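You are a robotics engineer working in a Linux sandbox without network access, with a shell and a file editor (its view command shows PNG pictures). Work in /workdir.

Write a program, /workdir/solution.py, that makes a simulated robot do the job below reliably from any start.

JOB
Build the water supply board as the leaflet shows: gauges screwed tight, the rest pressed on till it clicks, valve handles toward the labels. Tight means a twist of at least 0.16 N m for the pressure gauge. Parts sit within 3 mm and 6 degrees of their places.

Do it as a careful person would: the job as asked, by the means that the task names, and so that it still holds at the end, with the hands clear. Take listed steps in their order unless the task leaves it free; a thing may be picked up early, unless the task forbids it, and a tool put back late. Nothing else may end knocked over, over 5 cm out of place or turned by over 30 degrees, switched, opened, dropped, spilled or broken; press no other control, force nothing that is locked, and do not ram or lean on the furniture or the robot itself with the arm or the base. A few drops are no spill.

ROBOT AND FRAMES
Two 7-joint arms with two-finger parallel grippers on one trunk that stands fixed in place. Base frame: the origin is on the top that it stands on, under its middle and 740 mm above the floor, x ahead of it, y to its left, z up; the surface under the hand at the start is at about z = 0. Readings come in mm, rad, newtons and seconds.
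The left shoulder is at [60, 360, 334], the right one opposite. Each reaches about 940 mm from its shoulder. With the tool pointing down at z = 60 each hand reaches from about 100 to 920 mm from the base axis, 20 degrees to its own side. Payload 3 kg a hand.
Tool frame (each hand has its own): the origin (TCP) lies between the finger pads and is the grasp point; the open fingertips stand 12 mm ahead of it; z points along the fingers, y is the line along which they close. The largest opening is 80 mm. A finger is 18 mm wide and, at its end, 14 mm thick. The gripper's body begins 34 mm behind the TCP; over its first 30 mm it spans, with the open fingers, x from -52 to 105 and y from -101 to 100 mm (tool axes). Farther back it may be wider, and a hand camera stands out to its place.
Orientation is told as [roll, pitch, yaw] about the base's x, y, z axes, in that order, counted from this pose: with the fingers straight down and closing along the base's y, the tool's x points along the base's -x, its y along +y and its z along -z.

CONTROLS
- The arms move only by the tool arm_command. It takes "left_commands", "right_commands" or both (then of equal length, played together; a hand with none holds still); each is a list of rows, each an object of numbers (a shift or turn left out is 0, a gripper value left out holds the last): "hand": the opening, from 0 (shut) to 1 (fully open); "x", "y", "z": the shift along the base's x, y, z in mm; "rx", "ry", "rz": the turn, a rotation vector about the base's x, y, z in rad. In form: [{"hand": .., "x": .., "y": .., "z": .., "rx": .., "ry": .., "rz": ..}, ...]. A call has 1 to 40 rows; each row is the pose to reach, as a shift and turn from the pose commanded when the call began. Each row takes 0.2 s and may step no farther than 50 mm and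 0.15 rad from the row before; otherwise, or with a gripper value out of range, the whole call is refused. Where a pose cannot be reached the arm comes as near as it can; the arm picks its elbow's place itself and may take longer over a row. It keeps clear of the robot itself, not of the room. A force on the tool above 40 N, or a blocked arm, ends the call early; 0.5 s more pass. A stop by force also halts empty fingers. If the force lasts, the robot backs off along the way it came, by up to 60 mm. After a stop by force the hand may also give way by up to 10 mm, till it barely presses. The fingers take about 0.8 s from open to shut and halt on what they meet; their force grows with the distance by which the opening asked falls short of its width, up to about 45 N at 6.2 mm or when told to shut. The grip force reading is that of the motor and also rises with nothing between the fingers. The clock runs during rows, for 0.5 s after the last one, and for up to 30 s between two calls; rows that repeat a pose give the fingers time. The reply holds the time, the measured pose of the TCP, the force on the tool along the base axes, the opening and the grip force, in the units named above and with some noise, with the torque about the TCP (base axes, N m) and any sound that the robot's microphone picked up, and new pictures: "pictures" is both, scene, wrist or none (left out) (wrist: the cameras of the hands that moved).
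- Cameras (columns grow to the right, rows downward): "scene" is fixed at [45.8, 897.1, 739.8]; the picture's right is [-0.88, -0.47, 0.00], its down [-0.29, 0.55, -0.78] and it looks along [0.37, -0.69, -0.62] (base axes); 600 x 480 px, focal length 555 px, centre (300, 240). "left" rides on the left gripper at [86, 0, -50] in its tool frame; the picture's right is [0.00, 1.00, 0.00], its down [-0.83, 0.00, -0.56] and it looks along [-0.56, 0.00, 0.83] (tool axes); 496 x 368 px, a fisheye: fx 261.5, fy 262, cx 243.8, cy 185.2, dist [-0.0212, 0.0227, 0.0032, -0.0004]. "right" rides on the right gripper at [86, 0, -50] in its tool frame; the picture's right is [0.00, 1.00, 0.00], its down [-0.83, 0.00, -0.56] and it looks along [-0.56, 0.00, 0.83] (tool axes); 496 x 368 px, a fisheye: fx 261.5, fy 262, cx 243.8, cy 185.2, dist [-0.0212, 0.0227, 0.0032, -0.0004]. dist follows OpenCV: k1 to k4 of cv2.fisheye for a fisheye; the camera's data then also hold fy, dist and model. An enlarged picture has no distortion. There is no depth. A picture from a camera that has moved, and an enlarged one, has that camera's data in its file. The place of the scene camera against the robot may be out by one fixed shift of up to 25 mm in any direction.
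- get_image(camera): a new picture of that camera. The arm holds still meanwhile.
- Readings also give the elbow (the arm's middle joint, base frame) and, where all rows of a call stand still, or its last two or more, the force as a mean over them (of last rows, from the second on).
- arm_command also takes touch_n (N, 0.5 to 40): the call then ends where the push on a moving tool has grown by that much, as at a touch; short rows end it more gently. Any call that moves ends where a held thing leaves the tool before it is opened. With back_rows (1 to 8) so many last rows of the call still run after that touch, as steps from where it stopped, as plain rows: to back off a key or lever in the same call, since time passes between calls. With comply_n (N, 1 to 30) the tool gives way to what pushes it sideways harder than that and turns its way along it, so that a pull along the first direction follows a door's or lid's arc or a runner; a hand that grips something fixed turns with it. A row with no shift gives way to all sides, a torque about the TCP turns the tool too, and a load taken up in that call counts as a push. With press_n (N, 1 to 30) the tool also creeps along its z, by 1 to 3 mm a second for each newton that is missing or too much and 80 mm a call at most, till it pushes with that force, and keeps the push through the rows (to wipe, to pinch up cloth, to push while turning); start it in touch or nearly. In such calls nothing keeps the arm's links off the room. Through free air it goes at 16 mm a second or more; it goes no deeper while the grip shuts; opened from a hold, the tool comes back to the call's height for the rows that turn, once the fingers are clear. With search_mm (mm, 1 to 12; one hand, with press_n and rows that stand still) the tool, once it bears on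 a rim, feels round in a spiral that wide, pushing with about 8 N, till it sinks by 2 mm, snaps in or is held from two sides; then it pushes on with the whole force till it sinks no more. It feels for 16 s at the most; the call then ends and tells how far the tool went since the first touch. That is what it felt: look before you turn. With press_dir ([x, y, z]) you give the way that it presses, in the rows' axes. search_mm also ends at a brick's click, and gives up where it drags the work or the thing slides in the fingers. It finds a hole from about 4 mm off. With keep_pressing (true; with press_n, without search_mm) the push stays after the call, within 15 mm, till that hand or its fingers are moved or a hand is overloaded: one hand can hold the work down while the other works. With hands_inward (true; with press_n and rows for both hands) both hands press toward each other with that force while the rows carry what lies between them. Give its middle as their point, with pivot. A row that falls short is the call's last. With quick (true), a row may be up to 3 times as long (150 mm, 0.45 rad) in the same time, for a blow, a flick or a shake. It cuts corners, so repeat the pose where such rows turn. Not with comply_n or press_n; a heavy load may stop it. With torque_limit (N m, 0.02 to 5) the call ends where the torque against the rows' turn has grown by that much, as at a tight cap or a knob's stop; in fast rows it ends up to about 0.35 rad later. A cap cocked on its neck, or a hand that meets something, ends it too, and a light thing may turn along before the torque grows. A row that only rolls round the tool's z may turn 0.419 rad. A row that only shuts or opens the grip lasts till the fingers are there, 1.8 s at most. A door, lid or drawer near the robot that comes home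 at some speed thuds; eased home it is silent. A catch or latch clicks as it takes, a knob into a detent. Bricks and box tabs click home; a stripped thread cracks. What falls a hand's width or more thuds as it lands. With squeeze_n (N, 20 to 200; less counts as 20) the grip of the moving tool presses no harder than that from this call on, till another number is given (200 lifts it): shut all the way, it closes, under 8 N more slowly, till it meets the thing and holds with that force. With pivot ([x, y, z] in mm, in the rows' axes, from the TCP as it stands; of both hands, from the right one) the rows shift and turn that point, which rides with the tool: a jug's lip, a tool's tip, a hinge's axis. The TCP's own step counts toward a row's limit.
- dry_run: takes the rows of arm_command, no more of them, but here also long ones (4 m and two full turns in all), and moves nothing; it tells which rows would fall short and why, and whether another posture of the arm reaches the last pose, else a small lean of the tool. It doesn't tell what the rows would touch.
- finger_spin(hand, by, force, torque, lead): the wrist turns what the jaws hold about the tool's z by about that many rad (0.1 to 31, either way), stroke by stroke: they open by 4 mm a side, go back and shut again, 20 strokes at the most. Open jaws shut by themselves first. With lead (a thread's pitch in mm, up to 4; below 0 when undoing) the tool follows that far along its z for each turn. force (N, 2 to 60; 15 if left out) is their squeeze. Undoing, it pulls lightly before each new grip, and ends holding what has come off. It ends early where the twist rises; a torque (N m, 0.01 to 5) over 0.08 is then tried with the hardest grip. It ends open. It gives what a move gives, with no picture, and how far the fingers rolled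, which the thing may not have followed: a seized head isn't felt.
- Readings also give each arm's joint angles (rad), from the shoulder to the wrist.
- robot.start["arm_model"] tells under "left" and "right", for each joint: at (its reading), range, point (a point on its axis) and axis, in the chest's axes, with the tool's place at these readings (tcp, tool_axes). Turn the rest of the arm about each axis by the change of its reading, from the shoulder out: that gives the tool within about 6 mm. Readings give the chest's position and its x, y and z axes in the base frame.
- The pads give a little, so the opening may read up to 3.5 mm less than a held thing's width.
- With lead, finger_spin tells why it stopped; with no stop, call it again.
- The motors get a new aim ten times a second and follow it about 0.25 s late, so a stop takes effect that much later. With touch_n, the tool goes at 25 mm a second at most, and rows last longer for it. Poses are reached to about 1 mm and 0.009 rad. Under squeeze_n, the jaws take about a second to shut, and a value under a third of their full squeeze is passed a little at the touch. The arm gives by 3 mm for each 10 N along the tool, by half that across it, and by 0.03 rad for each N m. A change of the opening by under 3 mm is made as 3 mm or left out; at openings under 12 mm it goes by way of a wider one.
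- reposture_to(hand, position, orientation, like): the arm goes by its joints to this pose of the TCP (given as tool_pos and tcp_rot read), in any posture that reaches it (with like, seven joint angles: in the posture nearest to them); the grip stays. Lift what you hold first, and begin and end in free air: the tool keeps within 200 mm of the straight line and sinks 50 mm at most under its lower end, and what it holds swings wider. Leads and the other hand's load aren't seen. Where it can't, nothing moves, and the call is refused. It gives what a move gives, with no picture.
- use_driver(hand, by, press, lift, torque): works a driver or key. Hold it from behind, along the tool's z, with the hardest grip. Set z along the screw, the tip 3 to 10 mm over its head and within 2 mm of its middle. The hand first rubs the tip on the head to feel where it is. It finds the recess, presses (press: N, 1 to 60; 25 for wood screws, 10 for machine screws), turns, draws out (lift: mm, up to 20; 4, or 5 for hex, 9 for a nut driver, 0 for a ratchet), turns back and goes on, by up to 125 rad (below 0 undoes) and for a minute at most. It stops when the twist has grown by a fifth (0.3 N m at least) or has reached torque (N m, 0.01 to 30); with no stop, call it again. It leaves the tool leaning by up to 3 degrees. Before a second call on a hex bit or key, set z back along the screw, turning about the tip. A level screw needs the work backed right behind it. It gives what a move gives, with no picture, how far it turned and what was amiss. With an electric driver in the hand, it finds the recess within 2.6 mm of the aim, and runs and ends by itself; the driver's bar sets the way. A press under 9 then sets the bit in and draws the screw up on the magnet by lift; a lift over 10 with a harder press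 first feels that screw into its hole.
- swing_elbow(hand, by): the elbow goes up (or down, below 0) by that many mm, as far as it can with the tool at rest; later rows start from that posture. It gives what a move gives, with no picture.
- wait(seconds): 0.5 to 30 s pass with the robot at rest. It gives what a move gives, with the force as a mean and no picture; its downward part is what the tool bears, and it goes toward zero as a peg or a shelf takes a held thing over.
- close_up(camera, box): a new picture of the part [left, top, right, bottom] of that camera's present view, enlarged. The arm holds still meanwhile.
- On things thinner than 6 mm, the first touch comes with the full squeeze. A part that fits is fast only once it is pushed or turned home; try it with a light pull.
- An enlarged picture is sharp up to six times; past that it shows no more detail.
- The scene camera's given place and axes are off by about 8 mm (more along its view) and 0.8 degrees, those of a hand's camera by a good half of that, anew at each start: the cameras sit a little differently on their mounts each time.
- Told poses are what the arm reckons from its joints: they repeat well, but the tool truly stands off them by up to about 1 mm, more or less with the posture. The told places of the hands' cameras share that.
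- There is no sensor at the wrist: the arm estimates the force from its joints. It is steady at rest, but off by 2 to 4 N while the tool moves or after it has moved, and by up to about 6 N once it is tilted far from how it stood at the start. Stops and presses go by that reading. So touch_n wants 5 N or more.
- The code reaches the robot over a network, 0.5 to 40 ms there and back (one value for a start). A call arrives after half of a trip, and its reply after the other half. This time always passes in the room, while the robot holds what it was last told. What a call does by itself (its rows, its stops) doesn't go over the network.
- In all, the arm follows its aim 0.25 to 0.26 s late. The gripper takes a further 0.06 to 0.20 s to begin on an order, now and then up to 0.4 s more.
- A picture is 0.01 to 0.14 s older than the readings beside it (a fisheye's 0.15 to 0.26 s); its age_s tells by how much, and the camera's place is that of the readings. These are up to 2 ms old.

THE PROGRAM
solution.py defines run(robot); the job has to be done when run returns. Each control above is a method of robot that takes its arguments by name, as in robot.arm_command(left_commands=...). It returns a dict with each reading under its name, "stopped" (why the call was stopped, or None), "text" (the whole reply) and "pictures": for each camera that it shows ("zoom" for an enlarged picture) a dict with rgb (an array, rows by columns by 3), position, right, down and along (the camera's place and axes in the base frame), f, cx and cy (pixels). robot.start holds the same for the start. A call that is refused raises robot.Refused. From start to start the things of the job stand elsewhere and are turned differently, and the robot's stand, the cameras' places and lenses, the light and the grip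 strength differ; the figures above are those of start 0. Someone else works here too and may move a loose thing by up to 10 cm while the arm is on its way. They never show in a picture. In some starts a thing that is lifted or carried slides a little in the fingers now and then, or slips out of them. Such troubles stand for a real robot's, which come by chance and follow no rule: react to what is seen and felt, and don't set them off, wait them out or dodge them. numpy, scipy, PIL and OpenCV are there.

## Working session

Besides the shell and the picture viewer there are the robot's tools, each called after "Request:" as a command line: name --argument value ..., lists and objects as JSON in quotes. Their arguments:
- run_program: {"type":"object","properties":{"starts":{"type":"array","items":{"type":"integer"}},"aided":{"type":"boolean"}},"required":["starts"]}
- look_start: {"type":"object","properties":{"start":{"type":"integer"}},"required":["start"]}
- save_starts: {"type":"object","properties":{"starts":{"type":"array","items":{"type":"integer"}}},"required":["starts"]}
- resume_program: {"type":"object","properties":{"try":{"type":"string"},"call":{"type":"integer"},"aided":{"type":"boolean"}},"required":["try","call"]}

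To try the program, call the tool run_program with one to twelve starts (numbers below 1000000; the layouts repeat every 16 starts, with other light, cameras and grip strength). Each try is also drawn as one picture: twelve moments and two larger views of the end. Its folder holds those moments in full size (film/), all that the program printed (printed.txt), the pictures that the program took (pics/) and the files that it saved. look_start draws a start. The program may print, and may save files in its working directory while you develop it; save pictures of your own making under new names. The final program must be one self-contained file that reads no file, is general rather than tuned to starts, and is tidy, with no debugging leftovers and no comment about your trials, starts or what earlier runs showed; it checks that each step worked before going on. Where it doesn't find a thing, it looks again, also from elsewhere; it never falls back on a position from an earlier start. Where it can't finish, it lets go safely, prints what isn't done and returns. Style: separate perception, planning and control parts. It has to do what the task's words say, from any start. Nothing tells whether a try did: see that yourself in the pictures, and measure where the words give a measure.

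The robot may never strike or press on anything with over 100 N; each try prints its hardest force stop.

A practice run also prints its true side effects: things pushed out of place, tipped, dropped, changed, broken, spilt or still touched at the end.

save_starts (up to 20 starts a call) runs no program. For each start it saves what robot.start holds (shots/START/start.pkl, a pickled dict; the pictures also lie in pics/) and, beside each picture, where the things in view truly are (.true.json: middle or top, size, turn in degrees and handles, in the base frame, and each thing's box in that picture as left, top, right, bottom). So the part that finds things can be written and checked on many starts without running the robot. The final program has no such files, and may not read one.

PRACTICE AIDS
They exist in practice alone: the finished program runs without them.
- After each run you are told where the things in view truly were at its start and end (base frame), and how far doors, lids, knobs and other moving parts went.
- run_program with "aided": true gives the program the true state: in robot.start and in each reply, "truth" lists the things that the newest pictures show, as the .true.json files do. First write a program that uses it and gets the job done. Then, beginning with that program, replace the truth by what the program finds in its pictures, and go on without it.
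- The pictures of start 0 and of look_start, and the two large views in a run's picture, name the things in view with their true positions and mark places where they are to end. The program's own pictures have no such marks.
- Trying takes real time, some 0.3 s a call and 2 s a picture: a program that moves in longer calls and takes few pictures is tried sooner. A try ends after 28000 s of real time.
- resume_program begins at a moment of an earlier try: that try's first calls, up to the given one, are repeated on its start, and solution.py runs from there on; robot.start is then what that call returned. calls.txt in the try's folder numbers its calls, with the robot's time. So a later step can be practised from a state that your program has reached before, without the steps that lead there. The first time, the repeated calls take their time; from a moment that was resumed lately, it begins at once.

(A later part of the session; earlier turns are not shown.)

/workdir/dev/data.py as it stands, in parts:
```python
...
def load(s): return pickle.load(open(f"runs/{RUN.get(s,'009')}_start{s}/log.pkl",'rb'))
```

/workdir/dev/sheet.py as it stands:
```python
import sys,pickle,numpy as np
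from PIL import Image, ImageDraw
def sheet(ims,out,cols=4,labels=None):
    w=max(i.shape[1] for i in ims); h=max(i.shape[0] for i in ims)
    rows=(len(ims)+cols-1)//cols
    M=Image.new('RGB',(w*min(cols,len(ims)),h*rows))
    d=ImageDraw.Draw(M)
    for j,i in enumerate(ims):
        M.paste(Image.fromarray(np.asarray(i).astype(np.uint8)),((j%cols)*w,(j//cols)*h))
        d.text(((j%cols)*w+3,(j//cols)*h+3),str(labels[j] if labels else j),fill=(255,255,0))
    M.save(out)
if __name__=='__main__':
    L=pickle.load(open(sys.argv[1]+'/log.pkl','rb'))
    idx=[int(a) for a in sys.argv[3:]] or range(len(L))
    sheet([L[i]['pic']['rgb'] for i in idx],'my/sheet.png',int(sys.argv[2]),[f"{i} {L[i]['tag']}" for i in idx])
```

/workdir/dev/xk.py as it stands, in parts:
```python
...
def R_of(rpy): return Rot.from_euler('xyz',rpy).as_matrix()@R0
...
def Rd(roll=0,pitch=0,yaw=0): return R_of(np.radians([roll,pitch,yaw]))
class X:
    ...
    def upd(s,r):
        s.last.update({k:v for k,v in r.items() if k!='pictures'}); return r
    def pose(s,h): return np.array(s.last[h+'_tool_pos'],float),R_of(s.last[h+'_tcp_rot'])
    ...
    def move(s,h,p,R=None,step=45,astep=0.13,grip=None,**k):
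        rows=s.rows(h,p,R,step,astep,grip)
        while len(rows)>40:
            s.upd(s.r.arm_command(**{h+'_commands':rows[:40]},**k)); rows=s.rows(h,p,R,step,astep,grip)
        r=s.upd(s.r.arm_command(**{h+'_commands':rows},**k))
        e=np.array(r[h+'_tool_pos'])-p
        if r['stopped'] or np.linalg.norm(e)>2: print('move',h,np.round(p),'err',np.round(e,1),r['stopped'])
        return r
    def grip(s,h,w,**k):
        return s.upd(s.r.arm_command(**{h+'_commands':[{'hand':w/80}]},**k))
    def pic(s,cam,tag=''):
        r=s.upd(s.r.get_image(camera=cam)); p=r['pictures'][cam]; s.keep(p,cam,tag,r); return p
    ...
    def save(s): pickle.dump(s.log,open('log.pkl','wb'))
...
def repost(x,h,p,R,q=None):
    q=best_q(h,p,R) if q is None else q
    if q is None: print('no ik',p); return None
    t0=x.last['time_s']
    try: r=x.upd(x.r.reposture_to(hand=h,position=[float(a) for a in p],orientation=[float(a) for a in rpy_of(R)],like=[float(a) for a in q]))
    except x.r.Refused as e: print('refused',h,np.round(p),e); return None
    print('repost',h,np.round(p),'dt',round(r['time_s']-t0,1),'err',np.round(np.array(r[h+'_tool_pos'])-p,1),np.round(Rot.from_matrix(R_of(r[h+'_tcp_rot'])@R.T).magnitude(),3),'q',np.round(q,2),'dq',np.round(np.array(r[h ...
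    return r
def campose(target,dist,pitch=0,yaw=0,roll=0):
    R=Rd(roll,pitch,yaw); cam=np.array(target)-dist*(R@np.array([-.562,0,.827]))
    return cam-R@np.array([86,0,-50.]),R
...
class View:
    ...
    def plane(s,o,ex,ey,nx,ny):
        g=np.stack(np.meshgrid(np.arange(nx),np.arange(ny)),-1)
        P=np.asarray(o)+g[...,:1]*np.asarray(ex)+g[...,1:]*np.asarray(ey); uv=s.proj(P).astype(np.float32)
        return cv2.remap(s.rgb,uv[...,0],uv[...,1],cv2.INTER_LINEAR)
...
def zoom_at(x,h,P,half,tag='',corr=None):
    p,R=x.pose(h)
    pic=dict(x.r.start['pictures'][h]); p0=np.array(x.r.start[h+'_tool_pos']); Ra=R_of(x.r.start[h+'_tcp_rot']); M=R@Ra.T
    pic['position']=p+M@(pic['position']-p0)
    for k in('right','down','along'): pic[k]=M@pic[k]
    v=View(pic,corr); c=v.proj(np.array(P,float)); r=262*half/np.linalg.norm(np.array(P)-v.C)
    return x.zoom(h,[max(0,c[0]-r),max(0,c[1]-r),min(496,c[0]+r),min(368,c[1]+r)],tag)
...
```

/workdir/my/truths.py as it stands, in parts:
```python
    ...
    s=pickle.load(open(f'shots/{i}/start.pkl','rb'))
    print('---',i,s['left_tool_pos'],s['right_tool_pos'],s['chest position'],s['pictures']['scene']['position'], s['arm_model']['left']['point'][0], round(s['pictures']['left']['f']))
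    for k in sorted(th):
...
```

```bash
cd /workdir; cat > dev/x7.py <<'EOF'
def frame_zx(z,xx):
    z=np.array(z,float);z/=np.linalg.norm(z);xx=np.array(xx,float);xx=xx-z*(xx@z);xx/=np.linalg.norm(xx)
    return np.stack([xx,np.cross(z,xx),z],1)
def run(robot):
    x=X(robot)
    cal=pickle.load(open('/workdir/runs/005_start7/cal.pkl','rb')); print(cal)
    for h,m in(('left',1),('right',-1)):
        p,R=x.pose(h); x.move(h,[min(p[0],480),p[1],420],R)
    H=np.array([380,-20,300.])
    # left camera looks along -y, slightly down
    p,R=campose(H,260,36,-90)
    repost(x,'right',np.array([380,-330,420.]),Rd(0,0,0))
    repost(x,'left',p,R)
    v=R@np.array([-.562,0,.827]); dn=R@np.array([-.827,0,-.562])
    for name,xr in(('x',-v),('y',np.array([1.,0,0])),('d',-v+np.array([1.2,0,0]))):
        Rr=frame_zx(dn,xr)
        if repost(x,'right',H,Rr) is None: continue
        for w in (24,80):
            x.grip('right',w)
            zoom_at(x,'left',H-dn*15,60,f'{name}{w}')
        zoom_at(x,'left',H-dn*50,130,f'{name}wide')
    x.save()
EOF
cat dev/xk.py dev/x7.py > solution.py
```

```text
(no output)
```

Request:
run_program --starts '[7]' --aided true

```text
start 7: the program crashed; ended at 10 s after 7 calls; force stops 0; side effects: none; picture: runs/012_start7/film.png
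truly, at the start (base frame, mm): cold water header middle [318.0, -410.0, 32.0], turned 10.0 degrees; hot water header middle [454.0, -276.0, 32.0], turned 176.0 degrees; pressure gauge middle [396.0, 520.0, 22.0], turned -10.0 degrees; pressure gauge middle [374.0, 306.0, 31.0], turned -8.0 degrees; cold ball valve middle [402.0, 368.0, 25.0], turned 0.0 degrees; cold ball valve middle [467.0, 121.0, 19.0], turned -8.0 degrees; cold ball valve middle [387.0, 229.0, 23.0], turned 130.0 degrees; hot ball valve middle [146.0, 242.0, 15.0], turned 145.0 degrees; hot ball valve middle [558.0, 251.0, 15.0], turned 107.0 degrees; brass end stop middle [466.0, 188.0, 12.0], turned -46.0 degrees; brass end stop middle [289.0, 525.0, 12.0], turned -78.0 degrees; brass end stop middle [104.0, 202.0, 12.0], turned -112.0 degrees; leaflet middle [639.0, -5.0, 193.0], turned -90.0 degrees; fitting pegboard middle [365.0, 340.0, 10.0], turned -90.0 degrees; leaflet middle [991.0, -225.0, 233.0], turned 90.0 degrees
truly, at the end (base frame, mm): cold water header middle [318.0, -410.0, 32.0], turned 10.0 degrees; hot water header middle [454.0, -276.0, 32.0], turned 176.0 degrees; pressure gauge middle [396.0, 520.0, 22.0], turned -10.0 degrees; pressure gauge middle [374.0, 306.0, 31.0], turned -8.0 degrees; cold ball valve middle [402.0, 368.0, 25.0], turned 0.0 degrees; cold ball valve middle [467.0, 121.0, 19.0], turned -8.0 degrees; cold ball valve middle [387.0, 229.0, 23.0], turned 130.0 degrees; hot ball valve middle [146.0, 242.0, 15.0], turned 145.0 degrees; hot ball valve middle [558.0, 251.0, 15.0], turned 107.0 degrees; brass end stop middle [466.0, 188.0, 12.0], turned -46.0 degrees; brass end stop middle [289.0, 525.0, 12.0], turned -78.0 degrees; brass end stop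 middle [104.0, 202.0, 12.0], turned -112.0 degrees; leaflet middle [639.0, -5.0, 193.0], turned -90.0 degrees; fitting pegboard middle [365.0, 340.0, 10.0], turned -90.0 degrees
{'left': array([-4.81316997e-01,  2.20583565e+00, -1.30103834e+01,  5.10814919e-05,
       -2.91776574e-03,  8.53621114e-03]), 'right': array([ 2.43528603e+00, -2.04686289e+00,  9.58507608e+00, -2.16665003e-03,
        7.03051629e-04,  1.44891091e-03]), 'scene': array([0., 0., 0., 0., 0., 0.]), 'z': np.float64(17.995493898129812)}
repost right [ 380. -330.  420.] dt 2.1 err [ 0.5  0.8 -0.3] 0.0 q [-0.01 -0.77  0.08  2.53  0.05  1.38  0.04] dq [ 0.  0. -0. -0. -0. -0.  0.] None
refused left [380. -68. 469.] it found no way there; nothing moved
repost right [380. -20. 300.] dt 3.7 err [-0.2 -0.4 -0.3] 0.003 q [ 1.23  0.63 -0.16  1.59 -0.65  2.31 -0.59] dq [-0.02 -0.01  0.03  0.   -0.01  0.    0.01] None
Traceback (most recent call last):
  File "solution.py", line 161, in run
    zoom_at(x,'left',H-dn*15,60,f'{name}{w}')
    ~~~~~~~^^^^^^^^^^^^^^^^^^^^^^^^^^^^^^^^^^
  File "solution.py", line 136, in zoom_at
    return x.zoom(h,[max(0,c[0]-r),max(0,c[1]-r),min(496,c[0]+r),min(368,c[1]+r)],tag)
           ~~~~~~^^^^^^^^^^^^^^^^^^^^^^^^^^^^^^^^^^^^^^^^^^^^^^^^^^^^^^^^^^^^^^^^^^^^^
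  File "solution.py", line 34, in zoom
    r=s.upd(s.r.close_up(camera=cam,box=[int(round(b)) for b in box])); p=r['pictures']['zoom']; s.keep(p,cam,tag,r,box); return p
            ~~~~~~~~~~~~^^^^^^^^^^^^^^^^^^^^^^^^^^^^^^^^^^^^^^^^^^^^^
Refused: -10 is not a number from 0 to 496
```

```bash
cd /workdir; python3 - <<'EOF'
s=open('dev/x7.py').read()
s=s.replace("p,R=campose(H,260,36,-90)","R=frame_zx([0,-np.cos(.8),-np.sin(.8)],[0,0,-1]); p=H-260*(R@np.array([-.562,0,.827]))-R@np.array([86,0,-50.])")
s=s.replace("dn=R@np.array([-.827,0,-.562])","dn=-R@np.array([-.827,0,-.562])").replace("H=np.array([380,-20,300.])","H=np.array([420,-100,250.])").replace("; print(cal)","")
open('dev/x7.py','w').write(s)
EOF
cat dev/xk.py dev/x7.py > solution.py
```

```text
(no output)
```

Request:
run_program --starts '[7]' --aided true

```text
start 7: the program ran to its end; ended at 26 s after 22 calls; force stops 0; side effects: none; picture: runs/013_start7/film.png
truly, at the start (base frame, mm): cold water header middle [318.0, -410.0, 32.0], turned 10.0 degrees; hot water header middle [454.0, -276.0, 32.0], turned 176.0 degrees; pressure gauge middle [396.0, 520.0, 22.0], turned -10.0 degrees; pressure gauge middle [374.0, 306.0, 31.0], turned -8.0 degrees; cold ball valve middle [402.0, 368.0, 25.0], turned 0.0 degrees; cold ball valve middle [467.0, 121.0, 19.0], turned -8.0 degrees; cold ball valve middle [387.0, 229.0, 23.0], turned 130.0 degrees; hot ball valve middle [146.0, 242.0, 15.0], turned 145.0 degrees; hot ball valve middle [558.0, 251.0, 15.0], turned 107.0 degrees; brass end stop middle [466.0, 188.0, 12.0], turned -46.0 degrees; brass end stop middle [289.0, 525.0, 12.0], turned -78.0 degrees; brass end stop middle [104.0, 202.0, 12.0], turned -112.0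 degrees; leaflet middle [639.0, -5.0, 193.0], turned -90.0 degrees; fitting pegboard middle [365.0, 340.0, 10.0], turned -90.0 degrees; leaflet middle [991.0, -225.0, 233.0], turned 90.0 degrees
truly, at the end (base frame, mm): cold water header middle [318.0, -410.0, 32.0], turned 10.0 degrees; hot water header middle [454.0, -276.0, 32.0], turned 176.0 degrees; pressure gauge middle [396.0, 520.0, 22.0], turned -10.0 degrees; pressure gauge middle [374.0, 306.0, 31.0], turned -8.0 degrees; cold ball valve middle [402.0, 368.0, 25.0], turned 0.0 degrees; cold ball valve middle [467.0, 121.0, 19.0], turned -8.0 degrees; cold ball valve middle [387.0, 229.0, 23.0], turned 130.0 degrees; hot ball valve middle [146.0, 242.0, 15.0], turned 145.0 degrees; hot ball valve middle [558.0, 251.0, 15.0], turned 107.0 degrees; brass end stop middle [466.0, 188.0, 12.0], turned -46.0 degrees; brass end stop middle [289.0, 525.0, 12.0], turned -78.0 degrees; brass end stop middle [104.0, 202.0, 12.0], turned -112.0 degrees; leaflet middle [639.0, -5.0, 193.0], turned -90.0 degrees; fitting pegboard middle [365.0, 340.0, 10.0], turned -90.0 degrees
repost right [ 380. -330.  420.] dt 1.3 err [-0.1  0.   0. ] 0.003 q [-0.01 -0.77  0.08  2.53  0.05  1.38  0.04] dq [ 0.01 -0.   -0.01  0.   -0.   -0.    0.  ] None
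repost left [420.  58. 326.] dt 3.3 err [-0.4 -0.3  0. ] 0.001 q [ 0.56 -0.35 -0.    2.59  1.05  0.75 -1.77] dq [ 0.02 -0.   -0.02  0.   -0.   -0.01  0.  ] None
repost right [ 420. -100.  250.] dt 3.0 err [ 0.6 -0.2 -0.2] 0.004 q [-0.1  -0.3   0.69  2.58  0.54  0.76  1.76] dq [-0.01 -0.    0.01  0.    0.01 -0.   -0.01] None
repost right [ 420. -100.  250.] dt 6.8 err [ 0.2 -0.1 -0.4] 0.006 q [ 0.76 -0.24 -0.17  2.6   0.2   0.68 -2.71] dq [-0.03  0.    0.03  0.    0.01 -0.   -0.  ] None
repost right [ 420. -100.  250.] dt 1.5 err [ 0.1  0.1 -0.1] 0.002 q [ 1.19 -0.29 -0.61  2.6   0.    0.66 -3.26] dq [-0.01  0.01  0.01 -0.    0.01 -0.   -0.01] None
```

```bash
cd /workdir; cat > my/t.py <<'EOF'
import sys; sys.path.insert(0,'dev')
exec(open('dev/xk.py').read())
from sheet import sheet
L=pickle.load(open('runs/013_start7/log.pkl','rb')); cal=pickle.load(open('runs/005_start7/cal.pkl','rb'))
ims=[]
for i,(ax,off,S) in {0:('y',0,5),1:('y',0,5),2:('y',0,2.2),3:('x',-26,5),5:('x',-20,2.2),6:(None,0,0)}.items():
    e=L[i]; v=View(e['pic'],cal['left']); p=np.array(e['state']['right_tool_pos']); R=R_of(e['state']['right_tcp_rot'])
    if ax is None: ims.append(cv2.resize(e['pic']['rgb'],(600,600))); continue
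    u=R[:,'xy'.index(ax)]; n=R[:,'yx'.index(ax)]; sg=np.sign((v.C-p)@n)
    o=p+n*sg*(9 if ax=='y' else 20)
    z0=-80 if S==5 else -200
    im=v.plane(o-u*300/S+R[:,2]*z0,u/S,R[:,2]/S,600,600)
    im=np.clip((im/255.)**.6*255,0,255).astype(np.uint8)
    st=10 if S==5 else 20
    for k in range(-140,141,st):
        X_=int(300+k*S); cv2.line(im,(X_,0),(X_,8),(255,0,0)); cv2.putText(im,str(k),(X_-10,20),0,.35,(255,0,0))
        for j in range(z0,60,st): cv2.circle(im,(X_,int((j-z0)*S)),1,(255,0,0))
    for j in range(z0,60,st): cv2.putText(im,str(j),(0,int((j-z0)*S)+3),0,.35,(255,0,0))
    ims.append(im)
sheet(ims,'my/sheet.png',3)
EOF
python3 my/t.py
```

```text
(no output)
```

View /workdir/my/sheet.png

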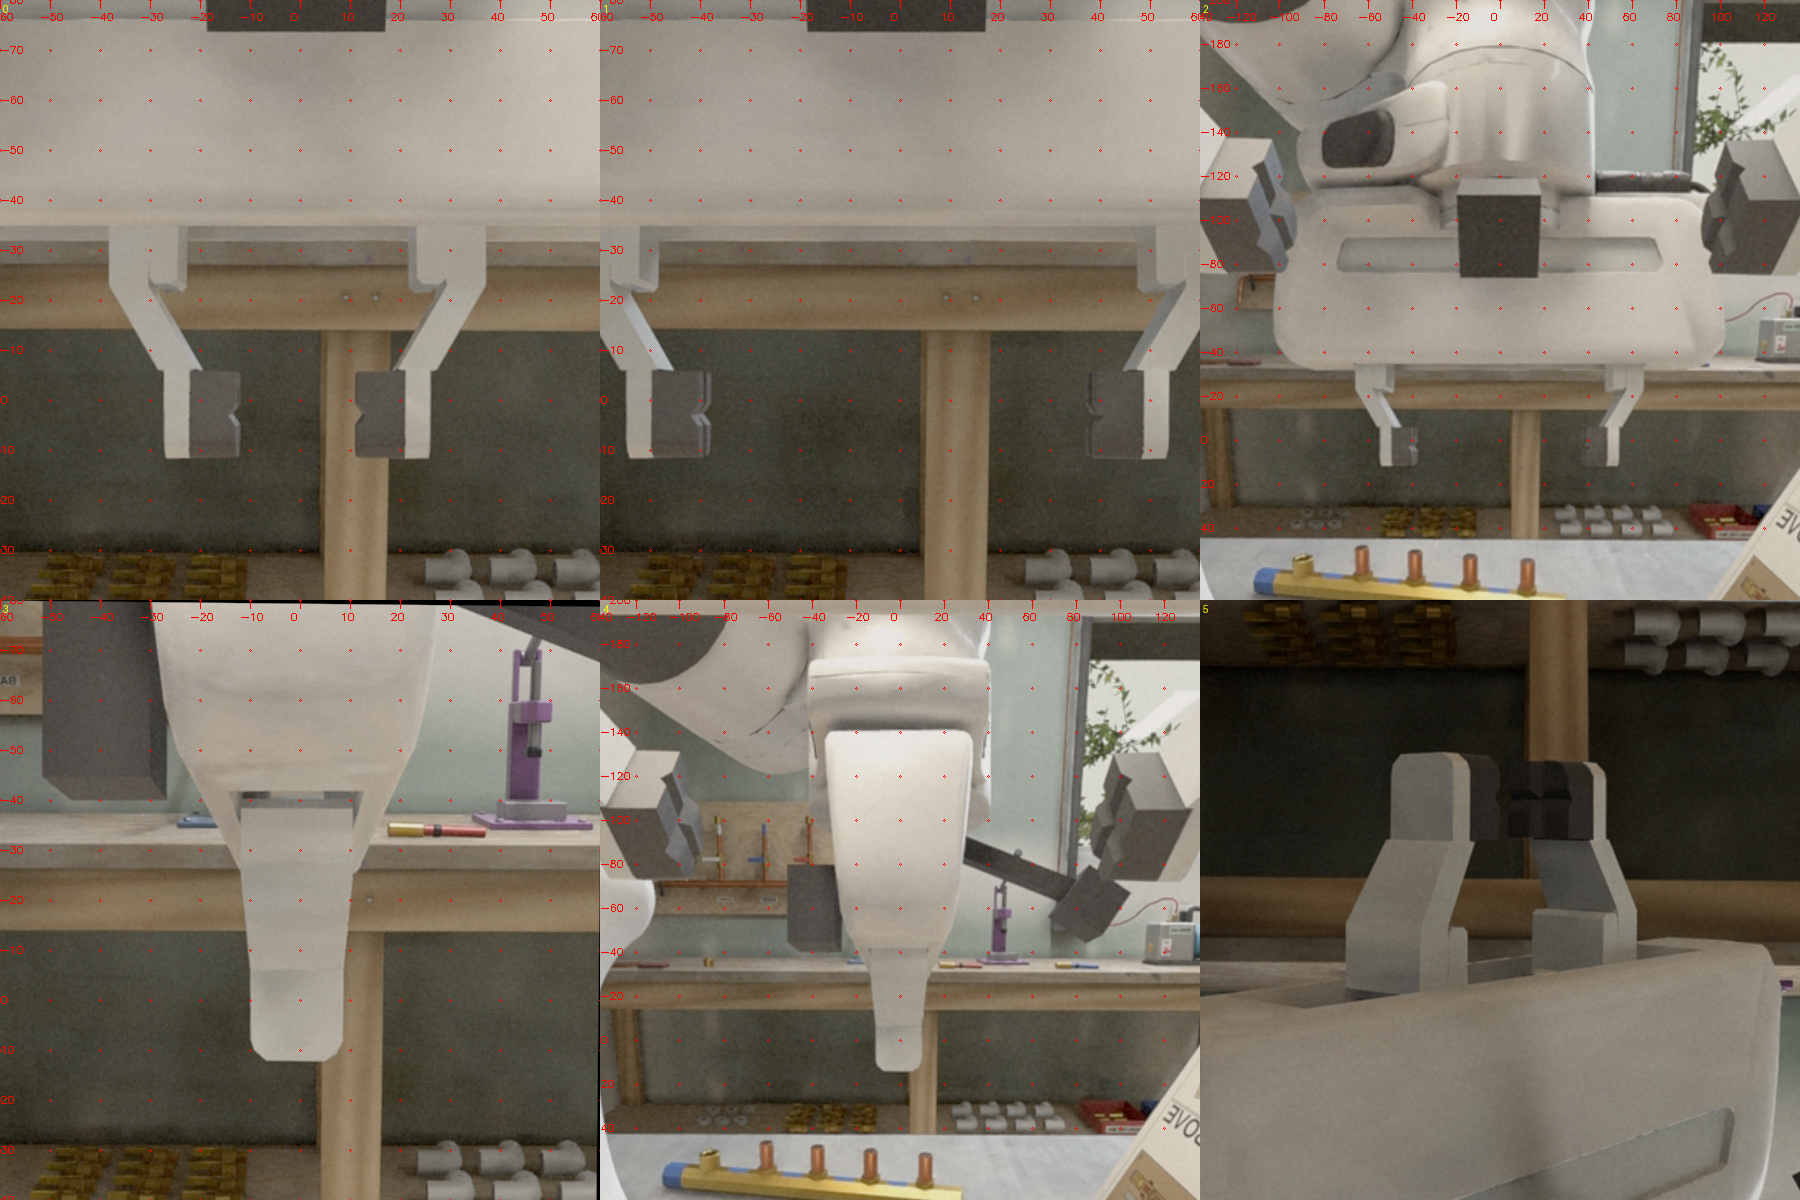

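```bash
cd /workdir; cat >> dev/x_view.py <<'EOF'
def frame_zx(z,xx):
    z=np.array(z,float);z/=np.linalg.norm(z);xx=np.array(xx,float);xx=xx-z*(xx@z);xx/=np.linalg.norm(xx)
    return np.stack([xx,np.cross(z,xx),z],1)
def show(tag,r,h):
    extra={k:v for k,v in r.items() if not k.startswith(('left_','right_','chest','arm_model','pictures','truth','text','time_s','stopped'))}
    print(tag,'t',r['time_s'],'p',r[h+'_tool_pos'],'rot',r[h+'_tcp_rot'],'F',r[h+'_force'],'M',r[h+'_moment'],'w',r[h+'_grip_width'],r[h+'_finger_force'],'stop',r['stopped'],extra)
def cmd(x,h,rows,**k): return x.upd(x.r.arm_command(**{h+'_commands':rows},**k))
EOF
cat dev/x_base.py dev/x_kin.py dev/x_view.py > dev/xk.py
cat > dev/x8.py <<'EOF'
def run(robot):
    x=X(robot); h='right'
    for hh,m in(('left',1),('right',-1)):
        p,R=x.pose(hh); x.move(hh,[min(p[0],480),p[1],420],R)
    repost(x,'left',np.array([330,640,420.]),Rd(0,0,45))
    for c,yaw,tyaw,bx in (((454,-276),176,-94,389.3),((318,-410),10,100,269.3)):
        e=np.array([np.cos(np.radians(yaw)),np.sin(np.radians(yaw)),0]); g=np.r_[c,50]+12*e
        repost(x,h,g+[0,0,120],Rd(0,0,tyaw)); x.grip(h,36)
        x.move(h,g,Rd(0,0,tyaw)); r=x.grip(h,0); show('grip',r,h)
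        r=x.move(h,g+[0,0,130],step=25); r=x.upd(robot.wait(seconds=1)); show('lift',r,h)
        x.pic(h,'held')
        r=x.move(h,[bx,-17,180],Rd(0,0,0.15)); x.move(h,[bx,-17,110],Rd(0,0,0.15)); x.pic(h,'above'); x.pic('scene','above')
        r=cmd(x,h,[{'z':-5.*i} for i in range(1,11)],touch_n=8); show('touch',r,h); print(r['text'][:700]); x.pic(h,'touch')
        for f in (15,30):
            r=cmd(x,h,[{}]*10,press_n=f); show('press',r,h); print(r['text'][:300])
        r=cmd(x,h,[{'z':-1.*i} for i in range(1,12)]); show('push',r,h); print(r['text'][:300]); x.pic(h,'pressed')
        r=x.grip(h,36); show('open',r,h); p,R=x.pose(h); x.move(h,p+[0,0,120],R); r=robot.get_image(camera='scene'); print([t for t in r['truth'] if 'header' in t['name']])
    x.save()
EOF
cat dev/xk.py dev/x8.py > solution.py
```

```text
(no output)
```

Request:
run_program --starts '[7]' --aided true

```text
start 7: the program ran to its end; ended at 47 s after 43 calls; force stops 1, the hardest at 40 N; side effects: none; picture: runs/014_start7/film.png
truly, at the start (base frame, mm): cold water header middle [318.0, -410.0, 32.0], turned 10.0 degrees; hot water header middle [454.0, -276.0, 32.0], turned 176.0 degrees; pressure gauge middle [396.0, 520.0, 22.0], turned -10.0 degrees; pressure gauge middle [374.0, 306.0, 31.0], turned -8.0 degrees; cold ball valve middle [402.0, 368.0, 25.0], turned 0.0 degrees; cold ball valve middle [467.0, 121.0, 19.0], turned -8.0 degrees; cold ball valve middle [387.0, 229.0, 23.0], turned 130.0 degrees; hot ball valve middle [146.0, 242.0, 15.0], turned 145.0 degrees; hot ball valve middle [558.0, 251.0, 15.0], turned 107.0 degrees; brass end stop middle [466.0, 188.0, 12.0], turned -46.0 degrees; brass end stop middle [289.0, 525.0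, 12.0], turned -78.0 degrees; brass end stop middle [104.0, 202.0, 12.0], turned -112.0 degrees; leaflet middle [639.0, -5.0, 193.0], turned -90.0 degrees; fitting pegboard middle [365.0, 340.0, 10.0], turned -90.0 degrees; leaflet middle [991.0, -225.0, 233.0], turned 90.0 degrees
truly, at the end (base frame, mm): cold water header middle [302.0, -328.0, 14.0], turned 14.0 degrees; hot water header middle [389.0, -6.0, 76.0], turned -92.0 degrees; pressure gauge middle [396.0, 520.0, 22.0], turned -10.0 degrees; pressure gauge middle [359.0, 342.0, 33.0], turned 18.0 degrees; cold ball valve middle [399.0, 373.0, 25.0], turned 4.0 degrees; cold ball valve middle [467.0, 121.0, 19.0], turned -8.0 degrees; cold ball valve middle [387.0, 229.0, 23.0], turned 130.0 degrees; hot ball valve middle [146.0, 242.0, 15.0], turned 145.0 degrees; hot ball valve middle [558.0, 251.0, 15.0], turned 108.0 degrees; brass end stop middle [466.0, 188.0, 12.0], turned -46.0 degrees; brass end stop middle [289.0, 525.0, 12.0], turned -78.0 degrees; brass end stop middle [104.0, 202.0, 12.0], turned -112.0 degrees
[-0.02, 0.08, 0.41] w 15.6 39.0 stop None {'right hand out of reach, approached as far as the arm can': "row 1 (row 1: the arm would meet the robot's body; short by 0.0 mm and 0.0 rad)", "right joints allow a turn about the tool's z of": [0.0, -1.222], 'stops so far': '1, the hardest at 40 N'}
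time_s: 43.2
left_tool_pos: [329.8, 639.6, 420.2]
left_tcp_rot: [0.004, 0.0, 0.784]
left_force: [-0.2, -0.3, 0.9]
left_moment: [-0.08, -0.04, 0.0]
left_grip_width: 80.1
left_finger_force: 0.0
left_joint angles: [-0.873, -0.541, 0.058, 2.374, 0.028, 1.307, -0.045]
left_elbow: [5.1, 287.1, 647.1]
righ
press t 44.0 p [324.0, -371.4, 177.7] rot [0.011, 0.002, 1.597] F [1.2, -1.3, -2.7] M [-0.07, 0.14, 0.48] w 15.6 38.9 stop None {'right hand out of reach, approached as far as the arm can': "row 1 (row 1: the arm would meet the robot's body; short by 0.0 mm and 0.0 rad)", "right joints allow a turn about the tool's z of": [0.0, -1.222], 'stops so far': '1, the hardest at 40 N'}
time_s: 44.0
left_tool_pos: [329.8, 639.6, 420.2]
left_tcp_rot: [0.002, 0.0, 0.784]
left_force: [-0.2, -0.3, 1.0]
left_moment: [-0.08, -0.03, -0.01]
left_grip_width: 80.1
left_finger_force: 0.1
left_joint angles: [-0.873, -0.541, 0.058, 2.374, 0.028, 1.307, -0.045]
left_elbow: [5.1, 287.1, 647.1]
ri
push t 45.3 p [324.0, -371.4, 177.7] rot [0.009, 0.002, 1.596] F [1.3, -1.0, -2.6] M [-0.07, 0.15, 0.45] w 15.6 39.0 stop None {'right hand out of reach, approached as far as the arm can': "row 4 (row 4: the arm would meet the robot's body; short by 4.0 mm and 0.0 rad)", "right joints allow a turn about the tool's z of": [0.0, -1.222], 'stops so far': '1, the hardest at 40 N'}
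time_s: 45.3
left_tool_pos: [329.8, 639.6, 420.2]
left_tcp_rot: [0.002, 0.0, 0.784]
left_force: [-0.1, -0.3, 0.9]
left_moment: [-0.08, -0.04, 0.0]
left_grip_width: 80.1
left_finger_force: 0.1
left_joint angles: [-0.873, -0.541, 0.058, 2.374, 0.028, 1.307, -0.045]
left_elbow: [5.1, 287.1, 647.1]
righ
open t 46.2 p [323.5, -371.3, 177.0] rot [0.003, -0.002, 1.579] F [0.0, 0.0, 2.2] M [0.17, -0.06, 0.09] w 35.6 0.1 stop None {"right joints allow a turn about the tool's z of": [0.0, -1.222], 'heard': 'thud', 'stops so far': '1, the hardest at 40 N'}
[{'name': 'cold water header', 'centre': [302.0, -328.0, 14.0], 'size': [344.0, 28.0, 64.0], 'yaw': 14.0, 'tilt': 90, 'foot_top_z': [0.0, 28.0]}, {'name': 'hot water header', 'centre': [389.0, -6.0, 76.0], 'size': [344.0, 28.0, 64.0], 'yaw': -92.0, 'tilt': 7, 'foot_top_z': [23.0, 130.0]}]
```

```bash
cd /workdir; grep -v '^left_\|^right_\|^time_s\|^chest' runs/014_start7/printed.txt | cut -c1-330 | head -40; python3 dev/sheet.py runs/014_start7 3 0 1 2 3 4 5
```

```text
repost left [330. 640. 420.] dt 2.2 err [-0.6 -0.1  0.4] 0.0 q [-0.86 -0.54  0.04  2.37  0.02  1.31 -0.04] dq [-0.02 -0.    0.01  0.    0.01 -0.   -0.01] None
repost right [ 442. -275.  170.] dt 2.7 err [-0.2 -0.4 -0.6] 0.005 q [-0.17 -0.18  0.42  2.75  0.13  0.56  1.76] dq [ 0.06  0.   -0.06  0.   -0.01 -0.    0.01] None
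grip t 10.9 p [442.4, -274.9, 50.7] rot [0.0, -0.004, -1.637] F [-1.2, 0.4, 1.9] M [0.07, 0.25, -0.16] w 15.8 39.0 stop None {"right joints allow a turn about the tool's z of": [1.047, -6.283]}
lift t 14.2 p [441.4, -275.3, 180.2] rot [0.0, -0.004, -1.637] F [-1.5, 1.0, -5.0] M [0.07, -0.05, -0.1] w 15.8 39.5 stop None {}
touch t 19.7 p [390.0, -17.1, 95.4] rot [0.027, -0.007, 0.005] F [-1.7, 0.9, -1.6] M [0.37, -0.22, -0.01] w 16.1 39.3 stop stopped in row 5 (right hand): the force on the tool changed by as much as was asked; the commanded pose now lies on the row's line, as far along as the tool got {"right joints allow a turn about the tool's 
right joints allow a turn about the tool's z of: [1.222, -5.236]
press t 22.3 p [389.6, -17.8, 90.3] rot [0.018, -0.003, 0.005] F [-7.0, -3.0, 11.2] M [0.72, 0.02, 0.11] w 16.5 39.4 stop None {"right joints allow a turn about the tool's z of": [1.92, -5.236]}
press t 24.8 p [389.6, -17.7, 90.2] rot [0.016, -0.004, 0.007] F [-11.5, -7.4, 27.4] M [0.58, 0.14, 0.13] w 16.5 39.2 stop None {"right joints allow a turn about the tool's z of": [1.92, -5.236]}
push t 26.2 p [389.6, -17.6, 90.0] rot [0.024, -0.007, 0.007] F [-2.3, -1.9, 3.3] M [0.82, 0.0, 0.01] w 16.5 38.5 stop stopped in row 5 (right hand): the force on the tool passed its limit at 40 N (the readings are from after the stop); the commanded pose is now the measured one {"right joints allow a turn about the tool's z of"
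ri
open t 28.1 p [389.5, -17.4, 90.3] rot [0.031, -0.007, 0.007] F [-0.2, 0.1, 1.5] M [0.16, 0.01, -0.07] w 36.3 0.0 stop None {"right joints allow a turn about the tool's z of": [2.094, -5.236], 'stops so far': '1, the hardest at 40 N'}
[{'name': 'cold water header', 'centre': [318.0, -410.0, 32.0], 'size': [344.0, 28.0, 64.0], 'yaw': 10.0, 'tilt': 0, 'foot_top_z': [0.0, 64.0]}, {'name': 'hot water header', 'centre': [389.0, -6.0, 76.0], 'size': [344.0, 28.0, 64.0], 'yaw': -92.0, 'tilt': 7, 'foot_top_z': [23.0, 130.0]}]
refused right [ 330. -408.  170.] it found no way there; nothing moved
grip t 35.4 p [330.0, -407.5, 50.0] rot [0.0, -0.005, 1.744] F [-2.3, 1.5, 2.1] M [-0.04, -0.41, 0.14] w 15.8 39.1 stop None {"right joints allow a turn about the tool's z of": [4.887, -1.047], 'stops so far': '1, the hardest at 40 N'}
lift t 40.1 p [329.6, -407.8, 179.9] rot [-0.002, -0.005, 1.742] F [-0.9, 1.2, -4.2] M [0.08, -0.18, 0.01] w 15.8 38.8 stop None {'stops so far': '1, the hardest at 40 N'}
move right [269. -17. 180.] err [ 5.520e+01 -3.545e+02 -1.000e-01] None
move right [269. -17. 110.] err [  55.2 -354.6   69.8] None
touch t 42.5 p [324.0, -370.9, 179.3] rot [0.005, 0.002, 1.6] F [1.4, -1.9, -3.3] M [-0.04, 0.03, 0.48] w 15.6 38.8 stop None {'right hand out of reach, approached as far as the arm can': "row 1 (row 1: the arm would meet the robot's body; short by 4.0 mm and 0.0 rad)", "right joints allow a turn about the tool's z of": [0.0, -1
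right hand out of reach, approached as far as the arm can: row 1 (row 1: the arm would meet the robot's body; 
press t 43.2 p [324.1, -371.2, 178.9] rot [0.007, 0.002, 1.599] F [1.3, -1.5, -3.6] M [-0.02, 0.08, 0.41] w 15.6 39.0 stop None {'right hand out of reach, approached as far as the arm can': "row 1 (row 1: the arm would meet the robot's body; short by 0.0 mm and 0.0 rad)", "right joints allow a turn about the tool's z of": [0.0, 
righ
press t 44.0 p [324.0, -371.4, 177.7] rot [0.011, 0.002, 1.597] F [1.2, -1.3, -2.7] M [-0.07, 0.14, 0.48] w 15.6 38.9 stop None {'right hand out of reach, approached as far as the arm can': "row 1 (row 1: the arm would meet the robot's body; short by 0.0 mm and 0.0 rad)", "right joints allow a turn about the tool's z of": [0.0, 
ri
push t 45.3 p [324.0, -371.4, 177.7] rot [0.009, 0.002, 1.596] F [1.3, -1.0, -2.6] M [-0.07, 0.15, 0.45] w 15.6 39.0 stop None {'right hand out of reach, approached as far as the arm can': "row 4 (row 4: the arm would meet the robot's body; short by 4.0 mm and 0.0 rad)", "right joints allow a turn about the tool's z of": [0.0, -
righ
open t 46.2 p [323.5, -371.3, 177.0] rot [0.003, -0.002, 1.579] F [0.0, 0.0, 2.2] M [0.17, -0.06, 0.09] w 35.6 0.1 stop None {"right joints allow a turn about the tool's z of": [0.0, -1.222], 'heard': 'thud', 'stops so far': '1, the hardest at 40 N'}
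[{'name': 'cold water header', 'centre': [302.0, -328.0, 14.0], 'size': [344.0, 28.0, 64.0], 'yaw': 14.0, 'tilt': 90, 'foot_top_z': [0.0, 28.0]}, {'name': 'hot water header', 'centre': [389.0, -6.0, 76.0], 'size': [344.0, 28.0, 64.0], 'yaw': -92.0, 'tilt': 7, 'foot_top_z': [23.0, 130.0]}]
```

View /workdir/my/sheet.png

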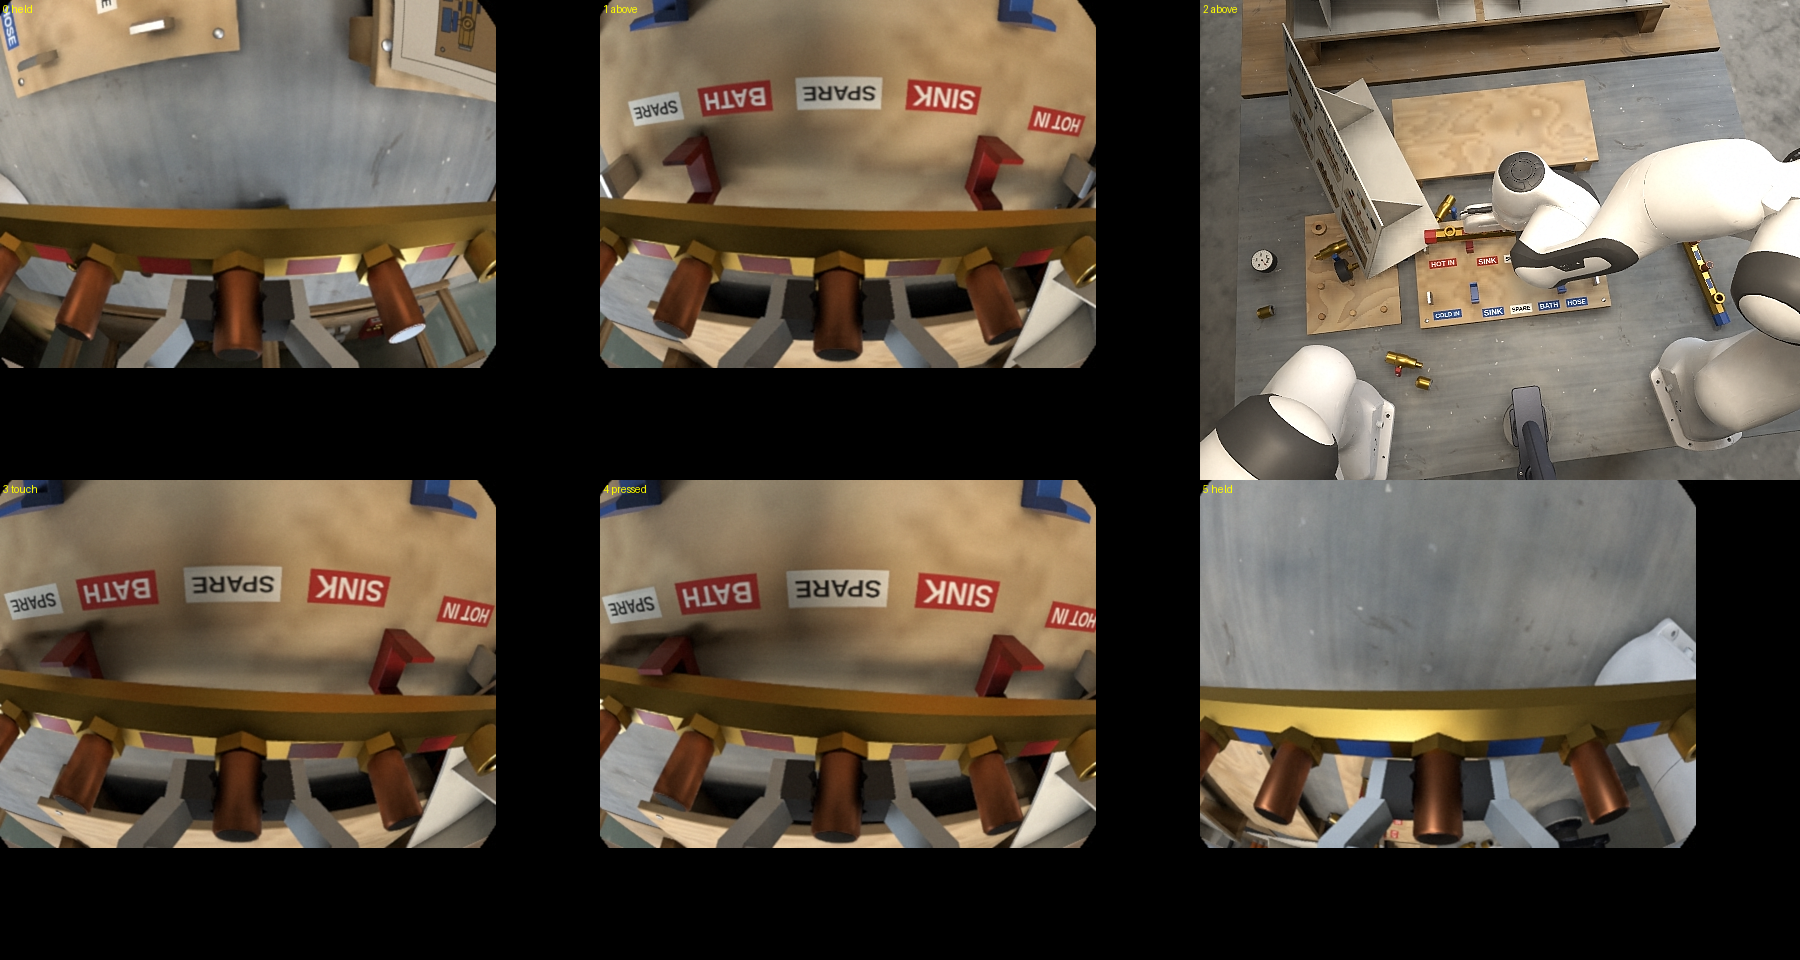

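```bash
cd /workdir; cat > dev/x9.py <<'EOF'
def run(robot):
    x=X(robot); h='right'
    cal=pickle.load(open('/workdir/runs/005_start7/cal.pkl','rb'))
    for hh,m in(('left',1),('right',-1)):
        p,R=x.pose(hh); x.move(hh,[min(p[0],480),p[1],420],R)
    repost(x,'left',np.array([330,640,420.]),Rd(0,0,45))
    for tgt,yaw,pit,d in (([269.3,-177,35],0,-10,170),([269.3,-177,35],180,-10,170),([269.3,-177,35],90,-10,170),([269.3,-177,35],0,34,170),([269.3,-107,35],90,-10,170),([269.3,-107,35],-90,-10,170),([269.3,-107,35],0,34,170),([269.3,167,35],0,-10,170),([269.3,167,35],0,34,170)):
        p,R=campose(np.array(tgt,float),d,pit,yaw)
        if repost(x,h,p+[0,0,60],R) is None: continue
        x.move(h,p,R); zoom_at(x,h,tgt,32,f'{tgt} {yaw} {pit}',cal[h]); x.move(h,p+[0,0,60],R)
    x.save()
EOF
cat dev/xk.py dev/x9.py > solution.py
```

```text
(no output)
```

Request:
run_program --starts '[7]' --aided true

```text
start 7: the program ran to its end; ended at 60 s after 39 calls; force stops 0; side effects: none; picture: runs/015_start7/film.png
truly, at the start (base frame, mm): cold water header middle [318.0, -410.0, 32.0], turned 10.0 degrees; hot water header middle [454.0, -276.0, 32.0], turned 176.0 degrees; pressure gauge middle [396.0, 520.0, 22.0], turned -10.0 degrees; pressure gauge middle [374.0, 306.0, 31.0], turned -8.0 degrees; cold ball valve middle [402.0, 368.0, 25.0], turned 0.0 degrees; cold ball valve middle [467.0, 121.0, 19.0], turned -8.0 degrees; cold ball valve middle [387.0, 229.0, 23.0], turned 130.0 degrees; hot ball valve middle [146.0, 242.0, 15.0], turned 145.0 degrees; hot ball valve middle [558.0, 251.0, 15.0], turned 107.0 degrees; brass end stop middle [466.0, 188.0, 12.0], turned -46.0 degrees; brass end stop middle [289.0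, 525.0, 12.0], turned -78.0 degrees; brass end stop middle [104.0, 202.0, 12.0], turned -112.0 degrees; leaflet middle [639.0, -5.0, 193.0], turned -90.0 degrees; fitting pegboard middle [365.0, 340.0, 10.0], turned -90.0 degrees; leaflet middle [991.0, -225.0, 233.0], turned 90.0 degrees
truly, at the end (base frame, mm): cold water header middle [318.0, -410.0, 32.0], turned 10.0 degrees; hot water header middle [454.0, -276.0, 32.0], turned 176.0 degrees; pressure gauge middle [396.0, 520.0, 22.0], turned -10.0 degrees; pressure gauge middle [374.0, 306.0, 31.0], turned -8.0 degrees; cold ball valve middle [402.0, 368.0, 25.0], turned 0.0 degrees; cold ball valve middle [467.0, 121.0, 19.0], turned -8.0 degrees; cold ball valve middle [387.0, 229.0, 23.0], turned 130.0 degrees; hot ball valve middle [146.0, 242.0, 15.0], turned 145.0 degrees; hot ball valve middle [558.0, 251.0, 15.0], turned 107.0 degrees; brass end stop middle [466.0, 188.0, 12.0], turned -46.0 degrees; brass end stop middle [289.0, 525.0, 12.0], turned -78.0 degrees; brass end stop middle [104.0, 202.0, 12.0], turned -112.0 degrees; fitting pegboard middle [365.0, 340.0, 10.0], turned -90.0 degrees; leaflet middle [639.0, -5.0, 193.0], turned -90.0 degrees
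repost left [330. 640. 420.] dt 2.4 err [-0.1 -0.1  0.1] 0.004 q [-0.86 -0.54  0.04  2.37  0.02  1.31 -0.04] dq [-0.02 -0.    0.02  0.    0.01 -0.   -0.01] None
repost right [ 244. -177.  183.] dt 4.3 err [-0.5 -0.3  0.3] 0.005 q [ 1.39 -0.17 -0.36  2.7   2.73 -0.55 -1.77] dq [ 0.02 -0.   -0.02  0.   -0.01 -0.    0.  ] None
repost right [ 294. -177.  183.] dt 4.2 err [-0.  -0.1 -0.1] 0.002 q [ 0.62 -0.44  0.    2.93  0.14  0.8  -2.63] dq [ 0.01  0.   -0.01 -0.   -0.01 -0.    0.01] None
repost right [ 269. -202.  183.] dt 6.5 err [-0.3 -0.1  0.5] 0.004 q [ 0.21 -0.14  0.2   2.67 -2.78 -0.56  1.68] dq [-0.12 -0.01  0.11  0.01  0.03 -0.   -0.03] None
repost right [ 312. -177.  175.] dt 4.8 err [-0.2  0.1  0.3] 0.002 q [ 0.21 -0.12  0.28  2.63  0.32  1.19  0.27] dq [ 0.07  0.   -0.07 -0.   -0.01 -0.    0.01] None
repost right [ 269. -132.  183.] dt 3.2 err [-0.2 -0.4 -0.1] 0.004 q [-0.12 -0.94  1.12  2.97  1.22  1.02 -1.61] dq [ 0.04  0.06 -0.04  0.01 -0.03 -0.06  0.02] None
repost right [269. -82. 183.] dt 3.9 err [0.5 0.2 0.2] 0.003 q [ 1.83 -0.41 -0.92  2.75 -0.56  0.89 -3.33] dq [-0.03  0.02  0.04  0.    0.02 -0.01 -0.01] None
repost right [ 312. -107.  175.] dt 5.7 err [ 0.4 -0.3  0.2] 0.004 q [-0.62 -0.06  1.25  2.52  0.42  1.18  0.35] dq [ 0.14  0.01 -0.14  0.   -0.02 -0.01  0.02] None
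repost right [244. 167. 183.] dt 3.9 err [0.1 0.4 0. ] 0.004 q [ 1.36  0.22 -0.1   2.22 -0.24  0.66  1.45] dq [-0.02  0.    0.02 -0.   -0.01 -0.    0.01] None
repost right [312. 167. 175.] dt 1.7 err [-0.1  0.3  0.1] 0.005 q [0.9  0.49 0.09 1.81 0.47 1.24 0.74] dq [-0.  0.  0. -0.  0. -0. -0.] None
```

```bash
cd /workdir; python3 dev/sheet.py $(ls -d runs/015*) 4
```

```text
(no output)
```

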